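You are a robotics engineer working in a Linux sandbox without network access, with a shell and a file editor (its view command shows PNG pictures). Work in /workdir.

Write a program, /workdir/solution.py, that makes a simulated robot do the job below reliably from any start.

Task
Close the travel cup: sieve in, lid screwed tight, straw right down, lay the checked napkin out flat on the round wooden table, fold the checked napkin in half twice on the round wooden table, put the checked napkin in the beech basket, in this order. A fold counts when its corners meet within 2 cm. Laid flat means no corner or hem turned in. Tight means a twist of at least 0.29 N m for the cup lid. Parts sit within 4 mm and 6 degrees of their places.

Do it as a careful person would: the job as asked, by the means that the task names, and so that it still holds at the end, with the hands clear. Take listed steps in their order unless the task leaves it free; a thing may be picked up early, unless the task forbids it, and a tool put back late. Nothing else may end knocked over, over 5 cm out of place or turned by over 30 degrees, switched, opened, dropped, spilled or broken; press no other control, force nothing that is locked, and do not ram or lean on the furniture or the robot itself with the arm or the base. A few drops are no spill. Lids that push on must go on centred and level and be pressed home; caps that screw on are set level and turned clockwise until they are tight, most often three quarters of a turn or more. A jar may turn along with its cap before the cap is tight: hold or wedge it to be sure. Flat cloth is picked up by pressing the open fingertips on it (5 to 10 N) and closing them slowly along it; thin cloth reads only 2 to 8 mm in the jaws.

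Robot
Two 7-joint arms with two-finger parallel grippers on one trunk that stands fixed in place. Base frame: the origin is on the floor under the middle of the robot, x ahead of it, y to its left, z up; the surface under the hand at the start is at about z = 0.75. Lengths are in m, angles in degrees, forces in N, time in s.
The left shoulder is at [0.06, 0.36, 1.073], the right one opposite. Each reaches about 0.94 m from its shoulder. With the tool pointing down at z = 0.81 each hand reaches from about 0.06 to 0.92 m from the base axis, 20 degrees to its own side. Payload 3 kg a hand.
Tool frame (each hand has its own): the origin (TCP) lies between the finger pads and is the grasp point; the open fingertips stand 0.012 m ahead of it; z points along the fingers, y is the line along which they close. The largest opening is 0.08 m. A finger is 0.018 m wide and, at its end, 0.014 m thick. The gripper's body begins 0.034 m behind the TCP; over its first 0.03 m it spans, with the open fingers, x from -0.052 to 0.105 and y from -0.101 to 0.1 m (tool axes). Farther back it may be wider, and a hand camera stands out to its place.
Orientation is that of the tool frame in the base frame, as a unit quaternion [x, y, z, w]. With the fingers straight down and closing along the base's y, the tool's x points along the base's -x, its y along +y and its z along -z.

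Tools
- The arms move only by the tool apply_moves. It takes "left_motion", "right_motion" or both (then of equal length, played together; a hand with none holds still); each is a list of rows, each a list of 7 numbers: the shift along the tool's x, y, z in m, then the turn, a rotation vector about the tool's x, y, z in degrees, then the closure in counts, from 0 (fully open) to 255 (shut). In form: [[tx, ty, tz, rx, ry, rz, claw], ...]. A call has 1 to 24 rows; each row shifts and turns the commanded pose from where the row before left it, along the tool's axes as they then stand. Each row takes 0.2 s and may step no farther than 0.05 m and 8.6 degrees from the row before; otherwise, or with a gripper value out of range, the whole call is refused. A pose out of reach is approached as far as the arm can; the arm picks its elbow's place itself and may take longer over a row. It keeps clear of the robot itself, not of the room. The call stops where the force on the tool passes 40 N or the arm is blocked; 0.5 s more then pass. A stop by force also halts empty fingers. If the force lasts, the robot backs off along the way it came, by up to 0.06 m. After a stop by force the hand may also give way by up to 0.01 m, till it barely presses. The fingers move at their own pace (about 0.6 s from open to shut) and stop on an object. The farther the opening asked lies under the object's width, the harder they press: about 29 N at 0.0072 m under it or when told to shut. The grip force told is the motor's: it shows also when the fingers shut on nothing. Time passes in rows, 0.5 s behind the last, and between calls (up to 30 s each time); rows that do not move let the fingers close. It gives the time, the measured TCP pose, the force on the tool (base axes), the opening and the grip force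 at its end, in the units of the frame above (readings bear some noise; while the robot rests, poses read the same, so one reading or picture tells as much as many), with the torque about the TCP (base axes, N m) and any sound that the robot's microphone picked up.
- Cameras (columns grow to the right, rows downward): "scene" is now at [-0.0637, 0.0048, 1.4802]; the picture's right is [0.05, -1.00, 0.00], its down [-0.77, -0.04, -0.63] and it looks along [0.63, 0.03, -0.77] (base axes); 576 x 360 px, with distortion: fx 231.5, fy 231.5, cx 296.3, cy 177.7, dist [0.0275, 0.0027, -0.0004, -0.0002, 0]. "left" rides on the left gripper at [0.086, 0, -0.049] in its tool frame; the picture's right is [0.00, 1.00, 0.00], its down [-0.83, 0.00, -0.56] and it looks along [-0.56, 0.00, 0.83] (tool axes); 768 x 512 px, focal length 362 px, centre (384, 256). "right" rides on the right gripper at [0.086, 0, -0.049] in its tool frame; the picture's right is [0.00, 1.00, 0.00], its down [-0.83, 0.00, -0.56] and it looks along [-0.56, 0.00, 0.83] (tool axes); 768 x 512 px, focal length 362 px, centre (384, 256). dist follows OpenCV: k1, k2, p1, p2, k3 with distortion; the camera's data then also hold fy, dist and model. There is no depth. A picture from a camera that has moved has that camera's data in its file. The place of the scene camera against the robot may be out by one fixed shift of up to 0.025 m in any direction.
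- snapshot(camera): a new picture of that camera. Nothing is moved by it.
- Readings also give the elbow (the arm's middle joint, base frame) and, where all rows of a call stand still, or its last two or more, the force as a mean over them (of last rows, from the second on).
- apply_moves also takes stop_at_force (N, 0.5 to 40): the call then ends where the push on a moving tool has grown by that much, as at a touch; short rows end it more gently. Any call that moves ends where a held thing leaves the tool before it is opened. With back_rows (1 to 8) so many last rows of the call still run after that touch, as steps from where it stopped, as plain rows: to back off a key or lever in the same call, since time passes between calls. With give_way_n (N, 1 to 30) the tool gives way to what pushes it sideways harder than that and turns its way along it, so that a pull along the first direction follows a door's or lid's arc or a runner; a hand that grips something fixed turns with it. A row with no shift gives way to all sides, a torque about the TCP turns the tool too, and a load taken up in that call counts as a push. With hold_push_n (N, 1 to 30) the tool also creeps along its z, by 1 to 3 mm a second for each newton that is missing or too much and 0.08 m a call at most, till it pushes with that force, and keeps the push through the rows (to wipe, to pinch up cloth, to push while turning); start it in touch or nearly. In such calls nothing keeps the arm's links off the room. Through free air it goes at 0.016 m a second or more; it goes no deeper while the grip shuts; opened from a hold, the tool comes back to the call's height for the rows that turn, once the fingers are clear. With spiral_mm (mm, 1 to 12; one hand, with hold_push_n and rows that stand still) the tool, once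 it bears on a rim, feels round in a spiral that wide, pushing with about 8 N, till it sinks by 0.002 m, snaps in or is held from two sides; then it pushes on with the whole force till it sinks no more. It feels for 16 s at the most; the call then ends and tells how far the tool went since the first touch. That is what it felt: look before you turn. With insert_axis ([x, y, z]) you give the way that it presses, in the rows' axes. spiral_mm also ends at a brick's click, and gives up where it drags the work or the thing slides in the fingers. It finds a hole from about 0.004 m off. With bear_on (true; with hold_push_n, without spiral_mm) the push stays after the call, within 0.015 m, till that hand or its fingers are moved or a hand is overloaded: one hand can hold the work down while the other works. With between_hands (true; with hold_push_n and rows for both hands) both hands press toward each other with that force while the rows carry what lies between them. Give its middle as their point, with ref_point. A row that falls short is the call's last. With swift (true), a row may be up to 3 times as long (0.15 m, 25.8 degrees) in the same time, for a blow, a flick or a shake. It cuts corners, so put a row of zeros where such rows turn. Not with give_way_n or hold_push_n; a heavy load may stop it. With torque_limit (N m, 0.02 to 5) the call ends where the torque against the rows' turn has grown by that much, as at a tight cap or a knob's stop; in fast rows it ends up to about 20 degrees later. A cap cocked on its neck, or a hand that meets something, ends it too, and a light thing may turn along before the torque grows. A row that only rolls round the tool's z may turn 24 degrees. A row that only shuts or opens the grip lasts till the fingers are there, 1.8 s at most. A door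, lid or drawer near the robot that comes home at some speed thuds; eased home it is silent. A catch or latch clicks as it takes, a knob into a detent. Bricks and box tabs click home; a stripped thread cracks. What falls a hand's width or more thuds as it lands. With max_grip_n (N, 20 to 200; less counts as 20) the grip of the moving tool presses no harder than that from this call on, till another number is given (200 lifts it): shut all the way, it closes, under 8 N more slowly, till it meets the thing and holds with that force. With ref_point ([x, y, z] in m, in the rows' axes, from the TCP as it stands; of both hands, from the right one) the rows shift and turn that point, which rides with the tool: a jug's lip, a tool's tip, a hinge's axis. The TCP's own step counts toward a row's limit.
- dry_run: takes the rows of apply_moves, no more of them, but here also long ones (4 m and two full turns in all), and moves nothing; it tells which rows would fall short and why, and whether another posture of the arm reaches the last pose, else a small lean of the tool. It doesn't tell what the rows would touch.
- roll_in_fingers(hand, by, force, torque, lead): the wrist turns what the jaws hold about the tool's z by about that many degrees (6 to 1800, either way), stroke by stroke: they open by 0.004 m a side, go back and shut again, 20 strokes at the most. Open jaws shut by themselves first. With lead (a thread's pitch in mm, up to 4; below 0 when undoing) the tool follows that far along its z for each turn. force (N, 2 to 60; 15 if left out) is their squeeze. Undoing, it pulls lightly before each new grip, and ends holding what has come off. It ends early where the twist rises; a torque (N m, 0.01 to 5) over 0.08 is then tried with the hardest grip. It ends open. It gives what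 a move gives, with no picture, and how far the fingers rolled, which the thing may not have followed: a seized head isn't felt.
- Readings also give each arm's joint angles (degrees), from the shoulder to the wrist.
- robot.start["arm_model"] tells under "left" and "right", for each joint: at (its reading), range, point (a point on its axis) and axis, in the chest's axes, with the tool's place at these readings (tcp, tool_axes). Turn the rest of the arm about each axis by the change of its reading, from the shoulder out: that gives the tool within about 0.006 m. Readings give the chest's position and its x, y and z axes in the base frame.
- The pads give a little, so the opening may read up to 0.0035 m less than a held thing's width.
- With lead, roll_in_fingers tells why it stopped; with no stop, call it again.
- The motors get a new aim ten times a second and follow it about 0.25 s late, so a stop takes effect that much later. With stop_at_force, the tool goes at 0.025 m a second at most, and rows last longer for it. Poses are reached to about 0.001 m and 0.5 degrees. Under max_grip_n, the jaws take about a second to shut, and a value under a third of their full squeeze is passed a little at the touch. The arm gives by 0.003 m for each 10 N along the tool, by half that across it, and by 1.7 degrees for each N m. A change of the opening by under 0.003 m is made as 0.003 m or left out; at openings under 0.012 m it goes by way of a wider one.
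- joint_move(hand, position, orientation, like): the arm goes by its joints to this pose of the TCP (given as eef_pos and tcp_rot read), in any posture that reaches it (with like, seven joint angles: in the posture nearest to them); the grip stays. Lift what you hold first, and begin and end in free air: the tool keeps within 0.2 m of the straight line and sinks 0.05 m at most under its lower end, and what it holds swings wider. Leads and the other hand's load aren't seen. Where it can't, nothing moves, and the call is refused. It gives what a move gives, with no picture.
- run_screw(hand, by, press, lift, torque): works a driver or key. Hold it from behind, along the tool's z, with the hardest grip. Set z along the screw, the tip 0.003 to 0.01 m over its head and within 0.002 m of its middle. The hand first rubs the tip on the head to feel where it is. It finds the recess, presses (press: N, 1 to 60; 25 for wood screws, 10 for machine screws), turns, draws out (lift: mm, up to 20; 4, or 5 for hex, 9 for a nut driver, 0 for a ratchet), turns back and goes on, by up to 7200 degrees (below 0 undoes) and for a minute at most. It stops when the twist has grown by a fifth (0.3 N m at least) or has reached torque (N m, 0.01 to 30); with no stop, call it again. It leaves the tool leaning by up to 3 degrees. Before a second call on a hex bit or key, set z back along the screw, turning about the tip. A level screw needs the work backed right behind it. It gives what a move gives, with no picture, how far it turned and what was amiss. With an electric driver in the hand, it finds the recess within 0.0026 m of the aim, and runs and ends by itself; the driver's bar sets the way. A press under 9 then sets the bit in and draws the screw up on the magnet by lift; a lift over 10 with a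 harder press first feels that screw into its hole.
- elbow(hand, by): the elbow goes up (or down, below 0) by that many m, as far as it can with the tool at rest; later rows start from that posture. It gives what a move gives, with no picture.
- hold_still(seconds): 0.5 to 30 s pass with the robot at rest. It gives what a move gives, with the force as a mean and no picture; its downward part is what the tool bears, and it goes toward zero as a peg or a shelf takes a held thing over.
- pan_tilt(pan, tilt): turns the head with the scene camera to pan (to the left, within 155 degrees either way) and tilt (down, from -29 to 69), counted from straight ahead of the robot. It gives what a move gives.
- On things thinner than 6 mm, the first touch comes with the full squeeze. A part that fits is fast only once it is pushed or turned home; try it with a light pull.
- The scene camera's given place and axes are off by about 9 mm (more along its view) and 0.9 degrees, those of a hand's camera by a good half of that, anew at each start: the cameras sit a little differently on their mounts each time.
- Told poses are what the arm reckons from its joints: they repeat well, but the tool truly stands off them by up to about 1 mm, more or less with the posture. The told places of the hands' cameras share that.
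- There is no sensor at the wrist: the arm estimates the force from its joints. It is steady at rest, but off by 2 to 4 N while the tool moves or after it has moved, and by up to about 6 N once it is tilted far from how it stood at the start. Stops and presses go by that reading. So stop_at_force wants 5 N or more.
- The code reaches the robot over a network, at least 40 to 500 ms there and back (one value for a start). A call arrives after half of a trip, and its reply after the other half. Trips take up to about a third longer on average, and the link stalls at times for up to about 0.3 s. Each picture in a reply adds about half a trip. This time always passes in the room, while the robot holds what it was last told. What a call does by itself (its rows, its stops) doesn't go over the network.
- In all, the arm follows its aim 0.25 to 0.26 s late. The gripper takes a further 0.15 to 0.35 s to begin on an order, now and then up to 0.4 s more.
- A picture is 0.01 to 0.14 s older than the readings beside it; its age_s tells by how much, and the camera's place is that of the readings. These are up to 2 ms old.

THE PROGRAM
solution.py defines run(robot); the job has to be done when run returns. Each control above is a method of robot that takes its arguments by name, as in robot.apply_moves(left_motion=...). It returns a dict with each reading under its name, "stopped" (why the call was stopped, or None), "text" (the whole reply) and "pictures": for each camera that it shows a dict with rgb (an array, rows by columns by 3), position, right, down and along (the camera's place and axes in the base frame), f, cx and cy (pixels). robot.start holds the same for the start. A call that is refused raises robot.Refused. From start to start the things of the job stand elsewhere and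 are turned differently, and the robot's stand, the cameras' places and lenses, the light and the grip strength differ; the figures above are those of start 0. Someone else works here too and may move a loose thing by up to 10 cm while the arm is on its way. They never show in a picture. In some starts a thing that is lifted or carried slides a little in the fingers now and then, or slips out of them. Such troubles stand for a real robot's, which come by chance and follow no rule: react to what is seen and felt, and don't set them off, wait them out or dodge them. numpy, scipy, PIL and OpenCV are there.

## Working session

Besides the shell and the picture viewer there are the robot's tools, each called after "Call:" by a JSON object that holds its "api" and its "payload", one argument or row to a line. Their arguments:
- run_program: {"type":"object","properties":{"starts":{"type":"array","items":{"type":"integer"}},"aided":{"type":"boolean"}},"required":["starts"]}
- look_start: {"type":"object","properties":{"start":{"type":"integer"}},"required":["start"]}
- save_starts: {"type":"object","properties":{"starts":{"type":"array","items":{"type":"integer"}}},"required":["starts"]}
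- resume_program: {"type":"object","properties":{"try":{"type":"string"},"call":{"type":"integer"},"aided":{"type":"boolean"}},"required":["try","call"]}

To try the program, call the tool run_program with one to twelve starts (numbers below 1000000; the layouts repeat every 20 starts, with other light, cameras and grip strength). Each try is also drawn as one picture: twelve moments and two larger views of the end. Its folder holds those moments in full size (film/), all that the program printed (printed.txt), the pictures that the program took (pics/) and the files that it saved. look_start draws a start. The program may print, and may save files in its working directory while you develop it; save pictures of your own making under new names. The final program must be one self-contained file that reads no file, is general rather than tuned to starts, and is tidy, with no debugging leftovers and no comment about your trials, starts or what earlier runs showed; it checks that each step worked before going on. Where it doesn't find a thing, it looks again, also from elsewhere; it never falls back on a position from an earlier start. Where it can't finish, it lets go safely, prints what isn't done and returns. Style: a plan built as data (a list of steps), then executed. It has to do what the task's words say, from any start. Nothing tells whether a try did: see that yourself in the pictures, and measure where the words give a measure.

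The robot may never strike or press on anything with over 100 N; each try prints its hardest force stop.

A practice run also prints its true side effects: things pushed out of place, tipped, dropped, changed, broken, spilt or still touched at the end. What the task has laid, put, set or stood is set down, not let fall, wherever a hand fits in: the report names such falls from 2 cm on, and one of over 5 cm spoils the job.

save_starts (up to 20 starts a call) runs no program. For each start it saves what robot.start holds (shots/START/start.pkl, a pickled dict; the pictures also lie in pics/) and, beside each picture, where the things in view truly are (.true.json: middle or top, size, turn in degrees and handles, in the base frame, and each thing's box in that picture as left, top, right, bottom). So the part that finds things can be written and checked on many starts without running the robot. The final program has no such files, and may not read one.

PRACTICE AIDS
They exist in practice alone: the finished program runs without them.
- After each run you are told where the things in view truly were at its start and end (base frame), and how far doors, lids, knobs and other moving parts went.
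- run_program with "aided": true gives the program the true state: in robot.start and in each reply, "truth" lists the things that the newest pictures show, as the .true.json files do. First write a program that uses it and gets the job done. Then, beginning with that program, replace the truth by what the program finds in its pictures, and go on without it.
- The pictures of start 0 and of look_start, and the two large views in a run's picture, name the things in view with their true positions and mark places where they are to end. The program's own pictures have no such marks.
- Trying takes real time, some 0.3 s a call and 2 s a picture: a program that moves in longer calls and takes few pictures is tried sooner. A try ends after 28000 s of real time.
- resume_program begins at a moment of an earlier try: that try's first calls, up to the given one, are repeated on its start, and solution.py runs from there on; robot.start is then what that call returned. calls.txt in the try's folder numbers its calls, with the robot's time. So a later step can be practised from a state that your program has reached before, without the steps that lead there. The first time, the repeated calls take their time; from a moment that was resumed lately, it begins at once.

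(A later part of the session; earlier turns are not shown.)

```bash
cd /workdir; wc -l src/*.py; cat src/h_cloth.py
```

```text
   87 src/a_head.py
  254 src/b_vision.py
   58 src/c_things.py
   92 src/d_napkin.py
  191 src/e_arms.py
  130 src/f_scene.py
  283 src/g_cup.py
  440 src/h_cloth.py
   49 src/y_plan.py
   65 src/z_practice.py
 1649 total

# ---------------------------------------------------------------- the napkin's steps

TOUCH = TABLE + 0.016
HELD = TABLE + 0.028
HALF = NAPKIN / 2


def square_outline(long, wide):
    corners = rectangle(long, wide, 0.001)
    return np.vstack([corners[::8], hull(corners, corners[:, :2], 40)[0]])


def best_choice(cost, bounds):
    return differential_evolution(cost, bounds, popsize=8, maxiter=40, tol=0, atol=3e-5, polish=False, seed=0).x


def side_by_side(middle, z, azimuth, half, pitch=0.0, splay=0.0, **more):
    """Waypoints for both hands, abreast of each other, with their cameras outward and their wrists apart."""
    forward, left = unit(azimuth), unit(azimuth + 90)
    return {hand: dict(to=at(middle + SIDE[hand] * half * left, z), azimuth=azimuth + 90 * SIDE[hand],
                       lean=pitch * forward - SIDE[hand] * splay * left, **more) for hand in HANDS}


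def by_hand(*stages):
    """Turn stages that give each hand a waypoint into a list of waypoints for each hand."""
    return {hand: [stage[hand] for stage in stages] for hand in stages[0]}


class NapkinWork:
    """Flattens, folds and stows the napkin.

    The work is done in a lane: the free square of the table that lies nearest to the robot.
    """

    CORNER_INSET, CORNER_SPAN = 0.013, 0.04
    PINCH_INSET, PINCH_SPAN, PINCH_PUSH, PINCH_AT = 0.011, 0.06, 12, 0.1665
    END_INSET, END_SPAN, END_PUSH, END_TILT = 0.015, 0.078, 14, 1.5
    FLAP, CARRY = 0.075, 0.055
    STACK_SPAN, STACK_PUSH, STACK_TILT = 0.075, 12, 2
    TURN = -1

    def __init__(self, arms, scene):
        self.arms, self.scene = arms, scene
        self.centre, self.azimuth, self.fold_azimuth, self.seen = None, 0.0, 0.0, None

    # -- looking

    def lane(self, along, across=0.0, z=TABLE):
        return at(self.centre + along * unit(self.azimuth) + across * unit(self.azimuth + 90), z)

    def choose_lane(self):
        square, near = square_outline(NAPKIN, NAPKIN), self.scene.napkin_place

        def cost(choice):
            gap = self.scene.free(placed(square, np.r_[choice[:2], 0, 0, 0, choice[2]])).min()
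            return -min(gap, 0.012) + 0.02 * length(choice[:2]) + 1e-4 * abs(choice[2])

        choice = best_choice(cost, [(near[0] - 0.15, near[0] + 0.15), (near[1] - 0.2, near[1] + 0.2), (-20, 20)])
        self.centre, self.azimuth = at(choice, TABLE), choice[2]

    def napkin_in(self, view, z=TABLE + 0.001):
        return Napkin(view, self.scene.napkin_place, self.scene.bodies().values(), z)

    def look(self, target=None, distance=0.42, z=TABLE + 0.001):
        """Look down on the whole napkin with the right hand, from elsewhere if the first view misses some of it."""
        target = self.lane(0) if target is None else at(target, TABLE)
        self.keep_left_clear()
        self.seen = None
        for farther in (0.0, 0.05, 0.12):
            sight = looking_at(target, distance + farther, self.azimuth + 180, 24, 10)
            view = self.scene.view_from("right", dict(sight, jaws=OPEN))
            for name in ("tray", "basket", "lid"):
                self.scene.refind([view], name, needed=0.6)
            try:
                self.seen = self.napkin_in(view, z)
            except Failed:
                continue
            target = self.scene.napkin_place = self.seen.middle
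            if self.seen.whole:
                break
        if self.seen is None:
            raise Failed("the napkin is not to be seen")
        return self.seen

    def keep_left_clear(self):
        rest = self.lane(-0.15, 0.41, 1.0)
        if self.arms.place("left")[1] < rest[1] - 0.02:
            self.scene.travel("left", dict(to=rest, azimuth=90, lean=LEVEL, jaws=OPEN))

    # -- handling

    def land(self, spots, push=8):
        """Set the fingertips down on their spots."""
        for hand, spot in spots.items():
            self.scene.travel(hand, dict(spot, z=TABLE + 0.085))
        self.arms.move({hand: [dict(z=spot["to"][2] + 0.02), dict(z=spot["to"][2], rows=2)]
                        for hand, spot in spots.items()})
        self.arms.feel({hand: [dict(rows=4)] for hand in spots}, hold_push_n=push)

    def slide(self, spot, azimuth, jaws, *way):
        """Draw the cloth over the table under the right hand's fingertips."""
        self.land({"right": dict(to=at(spot, TOUCH), azimuth=azimuth, lean=LEVEL, jaws=jaws)})
        self.arms.go("right", *way, dict(rows=1), step=0.012, turn=4, hold_push_n=8.5)
        self.arms.go("right", dict(z=TABLE + 0.07))

    def take_up(self, spots, closing, push):
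        """Land, close the jaws along the cloth and lift it a little; `closing` gives a hand's next waypoints."""
        arms = self.arms
        self.land(spots)
        for _ in range(4):
            if not arms.feel({hand: closing(hand) for hand in spots}, hold_push_n=push, max_grip_n=20):
                break
        arms.each(spots, dict(z=HELD, lean=LEVEL), dict(rows=2), max_grip_n=200)
        self.check_grip(spots)

    def check_grip(self, hands=HANDS):
        if not all(0.0008 < self.arms.width(hand) < 0.007 for hand in hands):
            raise Failed("the cloth is not in the jaws")

    def scoop(self, hems, inward, span, push=12, tilt=2, z=TOUCH, sides=SIDE):
        """Take hems: one finger pins the cloth while the other comes from the bare table and gathers it."""
        def closing(hand):
            left = max(self.arms.width(hand) - 0.013, 0)
            gather = dict(jaws=0.013 if left else 0, by=left / 2 * inward, rows=1 + int(left / 0.0045))
            return [gather, dict(jaws=0, by=0.004 * inward * (self.arms.width(hand) > 0.005)), dict(rows=2)]

        spots = {}
        for hand, hem in hems.items():
            spot = reaching(hand, at(hem + (span / 2 - 0.003) * inward, z), heading(inward) + 90 * sides[hand],
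                            np.cross(inward, UP), 0.004)
            spots[hand] = dict(spot, lean=spot["lean"] + tilt * inward, jaws=span)
        self.take_up(spots, closing, push)

    def between_hands(self):
        """The middle between the hands, the direction square to their line, and half their spacing."""
        left, right = map(self.arms.place, HANDS)
        return (left + right) / 2, heading(left - right) - 90, length(left - right) / 2

    def carrying(self, keys, step, hinged=False):
        """Waypoints for both hands through keys of (middle, height, azimuth, half spacing), leaning as reach asks."""
        keys = np.array([np.r_[middle[:2], rest] for middle, *rest in keys])
        ways = {hand: [] for hand in HANDS}
        for before, after in zip(keys, keys[1:]):
            count = 1 + int((length((after - before)[:3]) + 0.003 * abs(after - before)[3]) / step)
            for key in np.linspace(before, after, count + 1)[1:]:
                for hand, pose in side_by_side(at(key), *key[2:]).items():
                    ways[hand].append(reaching(hand, pose["to"], pose["azimuth"], unit(key[3]) if hinged else None))
        return ways

    def carry(self, *keys, step=0.025, hinged=False):
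        self.arms.move(self.carrying(keys, step, hinged), step=1.5 * step)
        self.check_grip()

    def lift_off(self):
        self.arms.move({hand: [dict(by=0.05 * UP), dict(by=0.09 * UP + 0.04 * unit(self.azimuth + 120 * SIDE[hand]))]
                        for hand in HANDS})

    # -- laying it out flat

    def open_corner(self, napkin, hand, partner=None):
        """The open corner that suits a hand best; with a partner, one that shares a hem with it."""
        corners = [corner for corner in napkin.corners() if corner.doubt < 0.45
                   and (partner is None or (corner.white_hems - partner.white_hems) % 2)]
        if not corners:
            raise Failed("no corner of the napkin lies open")
        return min(corners, key=lambda corner: length(corner.tip - self.lane(-HALF, SIDE[hand] * HALF)) + corner.doubt / 3)

    def draw_out(self, napkin):
        """Draw a corner out of the heap, to where the left hand can take it."""
        corner, toward = self.open_corner(napkin, "left"), unit(self.azimuth + 105)
        spot = corner.tip + 0.028 * unit(corner.inward)
        least = 0.11 if napkin.area < 0.6 * NAPKIN ** 2 else 0.0
        way = next((way for way in np.arange(least, 0.3, 0.005) if spare_reach(
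            "left", dict(to=spot + way * toward + 0.01 * UP, azimuth=60, lean=LEVEL)) > 0.012), least)
        if way:
            self.slide(spot, corner.inward - 90, 0.012, dict(by=way * toward))
        return bool(way)

    def take_corner(self, hand, corner):
        inward = corner.inward + 45 * SIDE[hand]
        self.scoop({hand: corner.tip + self.CORNER_INSET * unit(inward - 90 * SIDE[hand])}, unit(inward), self.CORNER_SPAN)

    def drape(self):
        """Lift the held hem till the napkin hangs free, then lay it down from its far hem toward the robot."""
        arms, azimuth, half = self.arms, self.azimuth, HALF - self.CORNER_INSET
        middle, start, now = self.between_hands()
        top = (self.lane(-0.06), TABLE + 0.37, azimuth)
        self.carry((middle, HELD, start, now), (middle, TABLE + 0.05, start, min(now, half - 0.012)),
                   (self.lane(-0.07), TABLE + 0.17, azimuth, half - 0.012), (*top, half - 0.012), step=0.03)
        arms.feel(self.carrying([(*top, half - 0.012), (*top, half + 0.002)], 0.025), stop_at_force=5)
        half, far = self.between_hands()[2] - 0.002, 0.17
        while spare_reach("left", reaching("left", self.lane(far, half, TABLE + 0.31), 90)) < 0.003:
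            far -= 0.005
        curve = [(self.lane(far - back), TABLE + height, azimuth, half) for back, height in (
            (0, 0.335), (0.003, 0.30), (0.135, 0.195), (0.24, 0.095), (0.298, 0.05), (0.313, 0.035))]
        self.carry((*top, half), curve[0], step=0.03)
        arms.each(HANDS, dict(rows=3))
        self.carry(*curve)
        arms.each(HANDS, dict(jaws=0.06, by=-0.025 * unit(azimuth), rows=5), dict(rows=1), dict(z=TABLE + 0.06), step=0.01)
        self.lift_off()

    def flatten(self):
        self.choose_lane()
        napkin = self.look()
        if self.draw_out(napkin):
            napkin = self.look()
        first = self.open_corner(napkin, "left")
        near = self.open_corner(napkin, "right", first).tip
        self.scene.travel("right", dict(to=self.lane(-0.02, -0.2, 1.0), azimuth=self.azimuth + 230))
        self.take_corner("left", first)
        view = self.scene.view_from("right", looking_at(at(near, TABLE), 0.30, self.azimuth + 230, 20, 8))
        self.take_corner("right", self.open_corner(self.napkin_in(view), "right", first))
        self.drape()
        far_left, far_right = self.look().quad(self.azimuth)[:2]
        far, forward = (far_left + far_right) / 2, unit(self.azimuth)
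        pull = self.lane(HALF) - far
        pull += max(0.02 - pull @ forward, 0) * forward
        skew = wrap(heading(far_left - far_right) - 90 - self.azimuth)
        self.slide(far - 0.03 * forward, self.azimuth + 180, OPEN, dict(by=at(pull), turn=-skew, rows=2))

    def is_flat(self):
        napkin = self.look()
        quad = napkin.quad(self.azimuth)
        sharp = all(length(napkin.outline - corner).min() < 0.008 for corner in quad)
        return sharp and napkin.checks >= 98 and length(quad - np.roll(quad, 1, 0)).min() > NAPKIN - 0.012

    # -- the first fold

    def midline_spots(self, napkin):
        """Where the hands pinch the two ends of the line that halves the napkin."""
        far_left, far_right, near_right, near_left = napkin.quad(self.azimuth)
        ends = {"left": far_left + self.PINCH_AT * normed(near_left - far_left),
                "right": far_right + self.PINCH_AT * normed(near_right - far_right)}
        left = normed(ends["left"] - ends["right"])
        return {hand: dict(to=at(napkin.edge(end - 0.04 * SIDE[hand] * left, SIDE[hand] * left)
                                 - self.PINCH_INSET * SIDE[hand] * left, TOUCH + 0.001),
                           azimuth=heading(SIDE[hand] * left), lean=LEVEL, jaws=self.PINCH_SPAN)
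                for hand, end in ends.items()}

    def margin(self, stages, obstacles):
        """The least room, in reach and from the things about, that the hands have at these waypoints."""
        return min(min(spare_reach(hand, pose), clearance(obstacles, pose))
                   for stage in stages for hand, pose in stage.items())

    def tent_curve(self, along, across, skew):
        """The keys by which the napkin, hanging from its midline, is laid down that far from the usual place."""
        azimuth, hang = self.azimuth + skew, HALF - self.PINCH_SPAN / 2 + 0.012
        end = self.lane(along - hang - 0.01, across)
        slope = [(height + 0.02, height) for height in np.linspace(hang, 0.045, 6)]
        return [(end + ahead * unit(azimuth), TABLE + height, azimuth)
                for ahead, height in [(hang + 0.02, hang + 0.025), *slope, (0.01, 0.03), (0, 0.022)]]

    def tent_cost(self, along, across, skew, obstacles):
        curve = self.tent_curve(along, across, skew)
        end, _, azimuth = curve[-1]
        stages = [{hand: dict(reaching(hand, pose["to"], pose["azimuth"], unit(azimuth)), jaws=0)
                   for hand, pose in side_by_side(*key, HALF - self.PINCH_INSET).items()} for key in curve]
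        pitches = np.array([pose["lean"] @ unit(azimuth) for stage in stages for pose in stage.values()])
        strip = placed(square_outline(HALF, NAPKIN), np.r_[end + 0.055 * unit(azimuth), 0, 0, azimuth])
        gap = min(self.margin(stages, obstacles), self.scene.free(strip, 0.015).min())
        return (-min(gap, 0.008) + 0.01 * (abs(along) + abs(across))
                + 1e-4 * (abs(skew) + 0.5 * pitches.max() - 2 * min(pitches.min() + 8, 0)))

    def fold_once(self):
        """Lift the napkin by its midline, so that both halves hang alike, and lay it down toward the robot."""
        arms, forward, obstacles = self.arms, unit(self.azimuth), self.scene.obstacles()
        spots = self.midline_spots(self.seen)
        back = max(np.arange(0, 0.1, 0.005), key=lambda back: min(0.007, self.margin(
            [{hand: dict(spot, to=spot["to"] - back * forward) for hand, spot in spots.items()}], obstacles)) - back / 200)
        if back:
            spot = self.seen.quad(self.azimuth)[2:].mean(0) + 0.03 * forward
            while min(spare_reach("right", dict(to=at(spot - back * forward, TOUCH), azimuth=180, lean=LEVEL)),
                      self.scene.free(spot - back * forward)) < 0.005:
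                spot += 0.005 * forward
            self.slide(spot, self.azimuth + 180, OPEN, dict(by=-back * forward, rows=2))
            spots = self.midline_spots(self.look())
        curve = self.tent_curve(*best_choice(lambda choice: self.tent_cost(*choice, obstacles),
                                             [(-0.03, 0.06), (-0.03, 0.03), (-12, 12)]))
        self.take_up(dict(reversed(spots.items())), lambda hand: [dict(jaws=0), dict(rows=2)], self.PINCH_PUSH)
        middle, start, half = self.between_hands()
        curve, half = [(*key, half - 0.0005) for key in curve], half - 0.0005
        forward = unit(curve[0][2])
        self.carry((middle, HELD, start, half), (middle, curve[0][1], start, half), curve[0], step=0.02, hinged=True)
        arms.each(HANDS, dict(rows=3))
        self.carry(*curve, step=0.015, hinged=True)
        arms.each(HANDS, dict(jaws=0.03, by=-0.013 * forward - 0.001 * UP, rows=3),
                  dict(by=-self.PINCH_SPAN / 3 * forward + 0.003 * UP, rows=2), dict(z=TABLE + 0.05), step=0.012)
        self.lift_off()

    def is_folded_once(self):
        napkin = self.look(self.lane(-0.08), 0.34)
        far, right, _, left = length((quad := napkin.quad(self.azimuth)) - np.roll(quad, -1, 0))
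        return far < NAPKIN + 0.022 and max(left, right) < HALF + 0.016 and 45 <= napkin.checks

    # -- the second fold

    def fold_stages(self, near, azimuth, drag):
        """The hands' waypoints that matter when the strip's end at `near` is scooped, drawn back and carried over."""
        forward, half = unit(azimuth), HALF / 2 + 0.002 - self.END_INSET
        goal = near + (NAPKIN - drag - self.FLAP) * forward
        stages = [(near + 0.036 * forward, TOUCH, 0, 0, OPEN), (near + (self.FLAP - drag) * forward, HELD, -6, 6, 0),
                  (near + (self.FLAP - drag + self.CARRY) * forward, HELD + self.CARRY, 0, 6, 0),
                  (goal - self.CARRY * forward, TOUCH + self.CARRY, 0, 6, 0), (goal - 0.026 * forward, TOUCH, 10, 3, 0),
                  (goal + 0.01 * forward, TOUCH, 4, 3, OPEN), (goal + 0.045 * forward, TOUCH, 4, 3, OPEN)]
        return [side_by_side(place, z, azimuth, half, pitch, splay, jaws=jaws) for place, z, pitch, splay, jaws in stages]

    def fold_cost(self, middle, azimuth, drag, obstacles):
        forward = unit(azimuth)
        strip = placed(square_outline(NAPKIN + 0.01, HALF + 0.005), np.r_[middle, 0, 0, azimuth])
        packet = placed(square_outline(HALF + 0.01, HALF + 0.01), np.r_[middle + (HALF / 2 - drag) * forward, 0, 0, azimuth])
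        gap = min(self.scene.free(np.vstack([strip, packet])).min(),
                  self.margin(self.fold_stages(middle - HALF * forward, azimuth, drag), obstacles))
        return -min(gap, 0.012) + 0.01 * drag + 1e-4 * abs(azimuth - self.azimuth)

    def turn_strip(self, napkin):
        """Turn the strip end on to the robot and slide it to where both hands can fold it."""
        obstacles = self.scene.obstacles()
        obstacles = obstacles[length((obstacles - self.centre)[:, :2]) < 0.3]
        along, across, skew, _ = best_choice(
            lambda c: self.fold_cost(self.lane(c[0], c[1]), self.azimuth + c[2], c[3], obstacles),
            [(-0.04, 0.06), (-0.09, 0.09), (-12, 12), (0, 0.2)])
        quad, strip = napkin.quad(self.azimuth), square_outline(HALF + 0.005, NAPKIN + 0.01)
        start, now = quad.mean(0), heading(quad[0] + quad[3] - quad[1] - quad[2]) - 90
        turn, way = self.azimuth + skew + 90 * self.TURN - now, []
        for share in np.linspace(0, 1, 10)[1:]:
            straight = start + share * (self.lane(along, across) - start)
            places = grid(straight, 0.06 * (share < 1), 0.004).reshape(-1, 3)
            gaps = self.scene.free(places[:, None] + placed(strip, [0, 0, 0, 0, 0, now + share * turn]), 0.02).min(1)
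            way.append(dict(to=places[(np.minimum(gaps, 0.012) - 0.1 * length(places - straight)).argmax(), :2], turn=turn / 9))
        self.fold_azimuth = self.azimuth + skew
        self.slide(start, now + 270 - 90 * self.TURN, OPEN, *way)

    def fold_twice(self):
        """Take the strip's near end by both corners and lay it on the far end."""
        arms = self.arms
        self.turn_strip(self.seen)
        napkin = self.look()
        far_left, far_right, near_right, near_left = quad = napkin.quad(self.fold_azimuth)
        azimuth = self.fold_azimuth = heading(far_left + far_right - near_left - near_right)
        forward, left, obstacles = unit(azimuth), unit(azimuth + 90), self.scene.obstacles()
        drag = min(np.arange(0, 0.2, 0.004), key=lambda drag: self.fold_cost(quad.mean(0), azimuth, drag, obstacles))
        hems, far = {}, {}
        for hand, near_corner, far_corner in (("right", near_right, far_right), ("left", near_left, far_left)):
            outward = SIDE[hand] * left
            side = napkin.edge(near_corner + 0.04 * (forward - outward), outward, 0.035)
            hems[hand] = napkin.edge(side - self.END_INSET * outward, -forward)
            far[hand] = far_corner - drag * forward
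        self.scoop(hems, forward, self.END_SPAN, self.END_PUSH, self.END_TILT, TOUCH + 0.001)
        middle, start, half = self.between_hands()
        middle, half = middle - drag * forward, half - 0.0005

        def goal():
            """The middle between the hands, and their azimuth, that lay the held corners on the far ones."""
            middle = (far["left"] + far["right"]) / 2 - self.FLAP * forward
            stack = "right" if self.TURN < 0 else "left"
            wanted = (far[stack] @ left - SIDE[stack] * (self.END_INSET + half)) - middle @ left
            return middle + wanted * left, azimuth + np.clip(wrap(heading(far["left"] - far["right"]) - 90 - azimuth), -6, 6)

        place, end = goal()
        arms.move(by_hand(side_by_side(middle + 0.7 * drag * forward, HELD, start, half, 0, 5),
                          side_by_side(middle, HELD, start, half, -6, 6),
                          side_by_side(middle + 0.01 * forward, HELD + 0.007, start, half, -6, 6),
                          side_by_side(middle + self.CARRY * forward, HELD + self.CARRY, start, half, 0, 6),
                          side_by_side(place - self.CARRY * forward, TOUCH + self.CARRY, end, half, 0, 6),
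                          side_by_side(place - 0.028 * forward, TOUCH + 0.03, end, half, 4, 4),
                          {hand: dict(rows=2) for hand in HANDS}), step=0.015)
        self.check_grip()
        for hand in HANDS:
            tip = self.napkin_in(self.scene.view(hand), TABLE + 0.003).tip(far[hand], unit(azimuth + 45 * SIDE[hand]))
            far[hand] = far[hand] if tip is None else tip
        place, end = goal()
        self.lay_flap(place, end, half)

    def lay_flap(self, place, azimuth, half):
        """Pin the held end down, and spread the gathered hem out ahead of the pinning finger, twice over."""
        arms, forward = self.arms, unit(azimuth)

        def hands(along, z, pitch, **more):
            return side_by_side(place + along * forward, z, azimuth, half, pitch, 3, **more)

        arms.move(by_hand(hands(-0.001, TOUCH + 0.005, 4), hands(0, TOUCH + 0.003, 4, rows=2)), step=0.015)
        arms.feel({hand: [dict(rows=4)] for hand in HANDS}, hold_push_n=6)
        arms.feel({hand: [dict(jaws=OPEN, by=0.039 * forward, rows=8), dict(rows=2)] for hand in HANDS}, hold_push_n=6)
        arms.move(by_hand(hands(0.037, TOUCH + 0.009, 4, rows=2, jaws=OPEN), hands(0.03, TOUCH + 0.06, 4),
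                          hands(-0.026, TOUCH + 0.06, 10, jaws=0.004), hands(-0.026, TOUCH + 0.003, 10, rows=4)), step=0.015)
        arms.feel({hand: [dict(rows=4)] for hand in HANDS}, hold_push_n=6)
        arms.feel({hand: [dict(jaws=OPEN, by=0.038 * forward + 0.001 * UP, lean=pose["lean"], rows=10), dict(rows=2)]
                   for hand, pose in hands(0, 0, 4).items()}, hold_push_n=6)
        arms.each(HANDS, dict(by=0.04 * UP, rows=3))
        self.lift_off()

    def is_folded_twice(self):
        napkin = self.look(self.arms.place("right") + 0.1 * unit(self.azimuth + 90), 0.32, TABLE + 0.003)
        quad = napkin.quad(self.fold_azimuth)
        return length(quad - np.roll(quad, 1, 0)).max() < HALF + 0.025 and napkin.checks >= 22

    # -- into the basket

    def stow(self):
        """Take the packet by its four corners together and lay it along a diagonal of the basket."""
        arms, scene, napkin = self.arms, self.scene, self.seen
        quad = napkin.quad(self.fold_azimuth)
        stack = 1 if self.TURN < 0 else 0
        inward = normed(quad[stack + 2] - quad[stack])
        tip = quad[stack] + ((napkin.outline - quad[stack]) @ inward).min() * inward
        sight = looking_at(scene.place("basket"), 0.36, self.azimuth + 180, 24, 10)
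        if not scene.refind([scene.view_from("right", sight)], "basket"):
            raise Failed("the basket is not to be seen")
        basket, hang = scene.place("basket"), HALF * np.sqrt(2) - self.STACK_SPAN + 0.004
        top, near = TOUCH + hang, self.STACK_SPAN - 0.135
        side = min((1, -1), key=lambda side: abs(wrap(heading(inward) + 90 * side - 270)))

        def laying(azimuth):
            return [reaching("right", at(basket + along * unit(azimuth), z), azimuth + 90 * side)
                    for along, z in ((0.125, top + 0.055), (0.125, top), (near + 0.025, TABLE + 0.055), (near, TABLE + 0.035))]

        azimuth = min(scene.poses["basket"][5] + np.arange(45, 360, 90), key=lambda azimuth: abs(
            wrap(azimuth - heading(inward))) + 15 * length(laying(azimuth)[-1]["lean"]))
        self.scoop({"right": tip}, inward, self.STACK_SPAN, self.STACK_PUSH, self.STACK_TILT, TOUCH + 0.002, {"right": side})
        arms.go("right", dict(by=0.5 * hang * inward, z=top + 0.05), dict(rows=3), step=0.02)
        way = laying(azimuth)
        arms.go("right", way[0], dict(rows=4), *way[1:], step=0.015, turn=5)
        self.check_grip(["right"])
        arms.go("right", dict(jaws=0.06, by=-0.027 * unit(azimuth), rows=6), dict(rows=2), dict(z=TABLE + 0.1))
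        self.stow_azimuth, self.stow_side = azimuth, side

    def is_stowed(self):
        self.scene.napkin_place = self.scene.place("basket")
        view = self.scene.view_from("right", looking_at(self.scene.place("basket"), 0.33, self.azimuth + 180, 24, 10))
        return True


    def let_go(self):
        """Set down whatever cloth the hands hold, open them and raise them."""
        arms = self.arms
        for hand in HANDS:
            if 0.0008 < arms.width(hand) < 0.02 and arms.aim[hand][2] > HELD + 0.03:
                arms.feel({hand: [dict(z=HELD + 0.03)]}, stop_at_force=10)
        arms.feel({hand: [dict(jaws=0.05), dict(rows=3), dict(z=max(arms.aim[hand][2], 0.88))] for hand in HANDS})
```

```bash
cd /workdir; cat src/d_napkin.py src/y_plan.py; cat tmp/x32.py
```

```text
# ---------------------------------------------------------------- the napkin

NAPKIN = 0.33
CHECK = NAPKIN / 10
STRIPE = 0.0105

Corner = namedtuple("Corner", "tip inward white_hems doubt")


class Napkin:
    """The napkin as one view shows it: its outline at height z, counter-clockwise in 1 mm steps."""

    def __init__(self, view, near, others=(), z=TABLE + 0.001):
        self.view, self.z = view, z
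        ground = grid(at(near, z), 0.35, 0.001)
        pixels = view.pixels(ground)
        free = view.shows(pixels, others).astype(np.uint8)
        checks = cv2.morphologyEx(free & (view.read(green, pixels) > 0.035), cv2.MORPH_OPEN, np.ones((3, 3)))
        if checks.sum() < 1500:
            raise Failed("the napkin is not in view")
        away, tone = cv2.distanceTransform(1 - checks, cv2.DIST_L2, 5), view.read(pale, pixels)
        wood = np.median(tone[(free > 0) & (away > 18) & (away < 40)])
        cloth = ndimage.binary_fill_holes((free > 0) & (away < 17) & (tone > wood + 0.035))
        labels, count = ndimage.label(cv2.morphologyEx(cloth.astype(np.uint8), cv2.MORPH_OPEN, np.ones((2, 2))))
        cloth = labels == 1 + np.argmax(ndimage.sum(checks, labels, range(1, count + 1)))
        rim = max(cv2.findContours(cloth.astype(np.uint8), cv2.RETR_EXTERNAL, cv2.CHAIN_APPROX_NONE)[0], key=len)
        rim = ndimage.gaussian_filter1d(ground[rim[:, 0, 1], rim[:, 0, 0]], 1.0, axis=0, mode="wrap")
        run = np.r_[0, np.cumsum(length(np.diff(rim, axis=0)))]
        self.outline = np.stack([np.interp(np.arange(0, run[-1], 0.001), run, column) for column in rim.T], 1)
        self.area, self.middle = cloth.sum() * 1e-6, ground[cloth].mean(0)
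        self.whole = view.shows(view.pixels(self.middle + 1.03 * (self.outline - self.middle))).all()
        self.green_level = 0.45 * np.median(view.read(green, pixels)[cloth & (checks > 0)])
        labels, count = ndimage.label(ndimage.binary_erosion(cloth & self.is_green(ground), iterations=2))
        sizes = np.bincount(labels.ravel())[1:]
        self.checks = int(np.sum((sizes > 130) & (sizes < 650)))

    def is_green(self, points):
        return self.view.read(green, self.view.pixels(points)) > self.green_level

    def corners(self):
        """The napkin's own corners that lie open: square, sharp, and with the checks running along their hems."""
        outline, found = self.outline, []
        ahead, behind = np.roll(outline, -15, 0) - outline, np.roll(outline, 15, 0) - outline
        angles = (heading(behind.T) - heading(ahead.T)) % 360
        for i in np.nonzero((angles == ndimage.minimum_filter1d(angles, 31, mode="wrap")) & (angles < 130))[0]:
            hems = [outline[(i + way * np.arange(4, 26)) % len(outline)] for way in (1, -1)]
            ways = [np.linalg.svd(hem - hem.mean(0))[2][0] for hem in hems]
            ways = [way * np.sign(way @ (hem.mean(0) - outline[i])) for way, hem in zip(ways, hems)]
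            back = np.linalg.lstsq(np.stack([ways[0], -ways[1]], 1), hems[1].mean(0) - hems[0].mean(0), rcond=None)[0]
            tip = hems[0].mean(0) + back[0] * ways[0]
            s, t = np.meshgrid(*[np.arange(0.003, 0.029, 0.001)] * 2)
            seen = self.is_green(tip + s[..., None] * ways[0] + t[..., None] * ways[1])
            bands = {True: lambda d: d > STRIPE, False: lambda d: d < CHECK - STRIPE}
            wrong, white = min((np.mean(seen != (bands[a](s) & bands[b](t))), a + b) for a in bands for b in bands)
            doubt = wrong + abs(ways[0] @ ways[1] - 0.08) / 2 + 30 * length(outline - tip).min()
            found.append(Corner(tip, heading(ways[0] + ways[1]), white, doubt))
        return sorted(found, key=lambda corner: corner.doubt)

    def edge(self, point, outward, band=0.008):
        """The outline's farthest place from `point` in a direction."""
        offsets = self.outline - point
        near = (np.abs(offsets @ np.cross(UP, outward)) < band) & (offsets @ outward > 0)
        if not near.any():
            raise Failed("the napkin does not lie where it should")
        return at(point + np.percentile(offsets[near] @ outward, 75) * outward, self.z)

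    def tip(self, near, outward, within=0.04):
        """The outline's outermost point near a place, or None where it cannot be seen."""
        points = self.outline[length((self.outline - near)[:, :2]) < within]
        if not len(points):
            return None
        tip = points[(points @ outward).argmax()]
        clear = self.view.shows(self.view.pixels(tip + circles((0.004, 0.0), count=8))).all()
        return tip if clear and length((tip - near)[:2]) < within - 0.003 else None

    def quad(self, azimuth):
        """Where the four sides meet: far left, far right, near right and near left, looking along the azimuth."""
        box = cv2.minAreaRect((self.outline[:, :2] * 1000).astype(np.float32))
        forward, lines = wrap(box[2], azimuth, 90), []
        for side in range(4):
            outward, along = unit(forward + 90 - 90 * side), unit(forward - 90 * side)
            out, run = self.outline @ outward, self.outline @ along
            facing = normed(np.roll(self.outline, 6, 0) - np.roll(self.outline, -6, 0)) @ along > 0.85
            keep = facing & (out > out.max() - 0.04)
            if keep.sum() < 40:
                raise Failed("the napkin has no straight sides")
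            slope, offset = np.polyfit(run[keep], out[keep], 1)
            lines.append(np.r_[(outward - slope * along)[:2], offset])
        pairs = np.array([[lines[side], lines[(side + 1) % 4]] for side in range(4)])
        return np.array([at(np.linalg.solve(pair[:, :2], pair[:, 2]), self.z) for pair in pairs])



# ---------------------------------------------------------------- the plan

# After a failure the hands let go and the plan goes on at the step named in `back_to`, or at the same one.
Step = namedtuple("Step", "name do check let_go tries back_to", defaults=(None,))


def make_plan(scene, cup, napkin):
    flat = "lay the napkin out flat"
    return [
        Step("find the things", scene.survey, scene.is_known, lambda: None, 3),
        Step("put the sieve in", partial(cup.seat, "sieve"), partial(cup.is_seated, "sieve"), cup.let_go, 6),
        Step("set the lid on", partial(cup.seat, "lid"), partial(cup.is_seated, "lid"), cup.let_go, 6),
        Step("screw the lid tight", cup.screw_lid, cup.is_lid_tight, cup.let_go, 5),
        Step("put the straw right down", cup.insert_straw, cup.is_straw_down, cup.let_go, 6),
        Step(flat, napkin.flatten, napkin.is_flat, napkin.let_go, 6),
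        Step("fold the napkin once", napkin.fold_once, napkin.is_folded_once, napkin.let_go, 3, flat),
        Step("fold the napkin twice", napkin.fold_twice, napkin.is_folded_twice, napkin.let_go, 3, flat),
        Step("put the napkin in the basket", napkin.stow, napkin.is_stowed, napkin.let_go, 3),
    ]


def execute(plan, troubles):
    """Work through the plan; returns the names of the steps that are not done."""
    names, failures, index = [step.name for step in plan], Counter(), 0
    while index < len(plan):
        step = plan[index]
        try:
            step.do()
            if not step.check():
                raise Failed("it does not look right")
            index += 1
        except troubles as trouble:
            print(f"Could not {step.name}: {trouble}")
            with suppress(*troubles):
                step.let_go()
            failures[step.name] += 1
            if failures[step.name] == step.tries:
                break
            index = names.index(step.back_to or step.name)
    return names[index:]


def run(robot):
    arms = Arms(robot)
    scene = Scene(arms)
    undone = execute(make_plan(scene, CupWork(arms, scene), NapkinWork(arms, scene)), (Failed, robot.Refused))
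    print("Not done: " + "; ".join(undone) if undone else "The job is done.")
# pinch span, push; turn; end push, tilt; stack push, tilt
V={0:(.06,12,-1,14,1.5,12,2),2:(.045,12,-1,12,2,12,2),3:(.07,12,-1,16,1,16,1),6:(.06,12,-1,16,1,16,1),8:(.045,9,-1,12,2,12,2),14:(.06,12,1,16,1,16,1),
   1:(.06,12,-1,14,1.5,12,2),4:(.07,12,-1,12,2,12,2),5:(.06,12,-1,14,1.5,14,1.5),9:(.045,12,-1,16,1,16,1),10:(.06,12,-1,14,1.5,14,1.5),15:(.06,12,-1,14,1.5,14,1.5)}
def tweak(plan,spy,arms,scene,cup,n,sid):
    n.PINCH_SPAN,n.PINCH_PUSH,n.TURN,n.END_PUSH,n.END_TILT,n.STACK_PUSH,n.STACK_TILT=V[sid]
    def pat():
        d=unit(n.stow_azimuth); K=scene.place('basket'); az=n.stow_azimuth+90*n.stow_side
        p=reaching('right',at(K-0.035*d,TOUCH+0.009),az,np.cross(d,UP),0.004); n.land({'right':dict(p,jaws=0.004,lean=p['lean']-8*d)},6)
        arms.feel({'right':[dict(jaws=OPEN,by=-0.038*d+0.001*UP,lean=p['lean']-3*d,rows=10),dict(rows=2)]},hold_push_n=6); scene.view('right'); arms.go('right',dict(by=0.06*UP,rows=3))
    return plan+[Step('pat the napkin in the basket',pat,n.is_stowed,n.let_go,1)]
def run(robot): practise(robot,tweak,skip=SKIP)
SKIP=()
```

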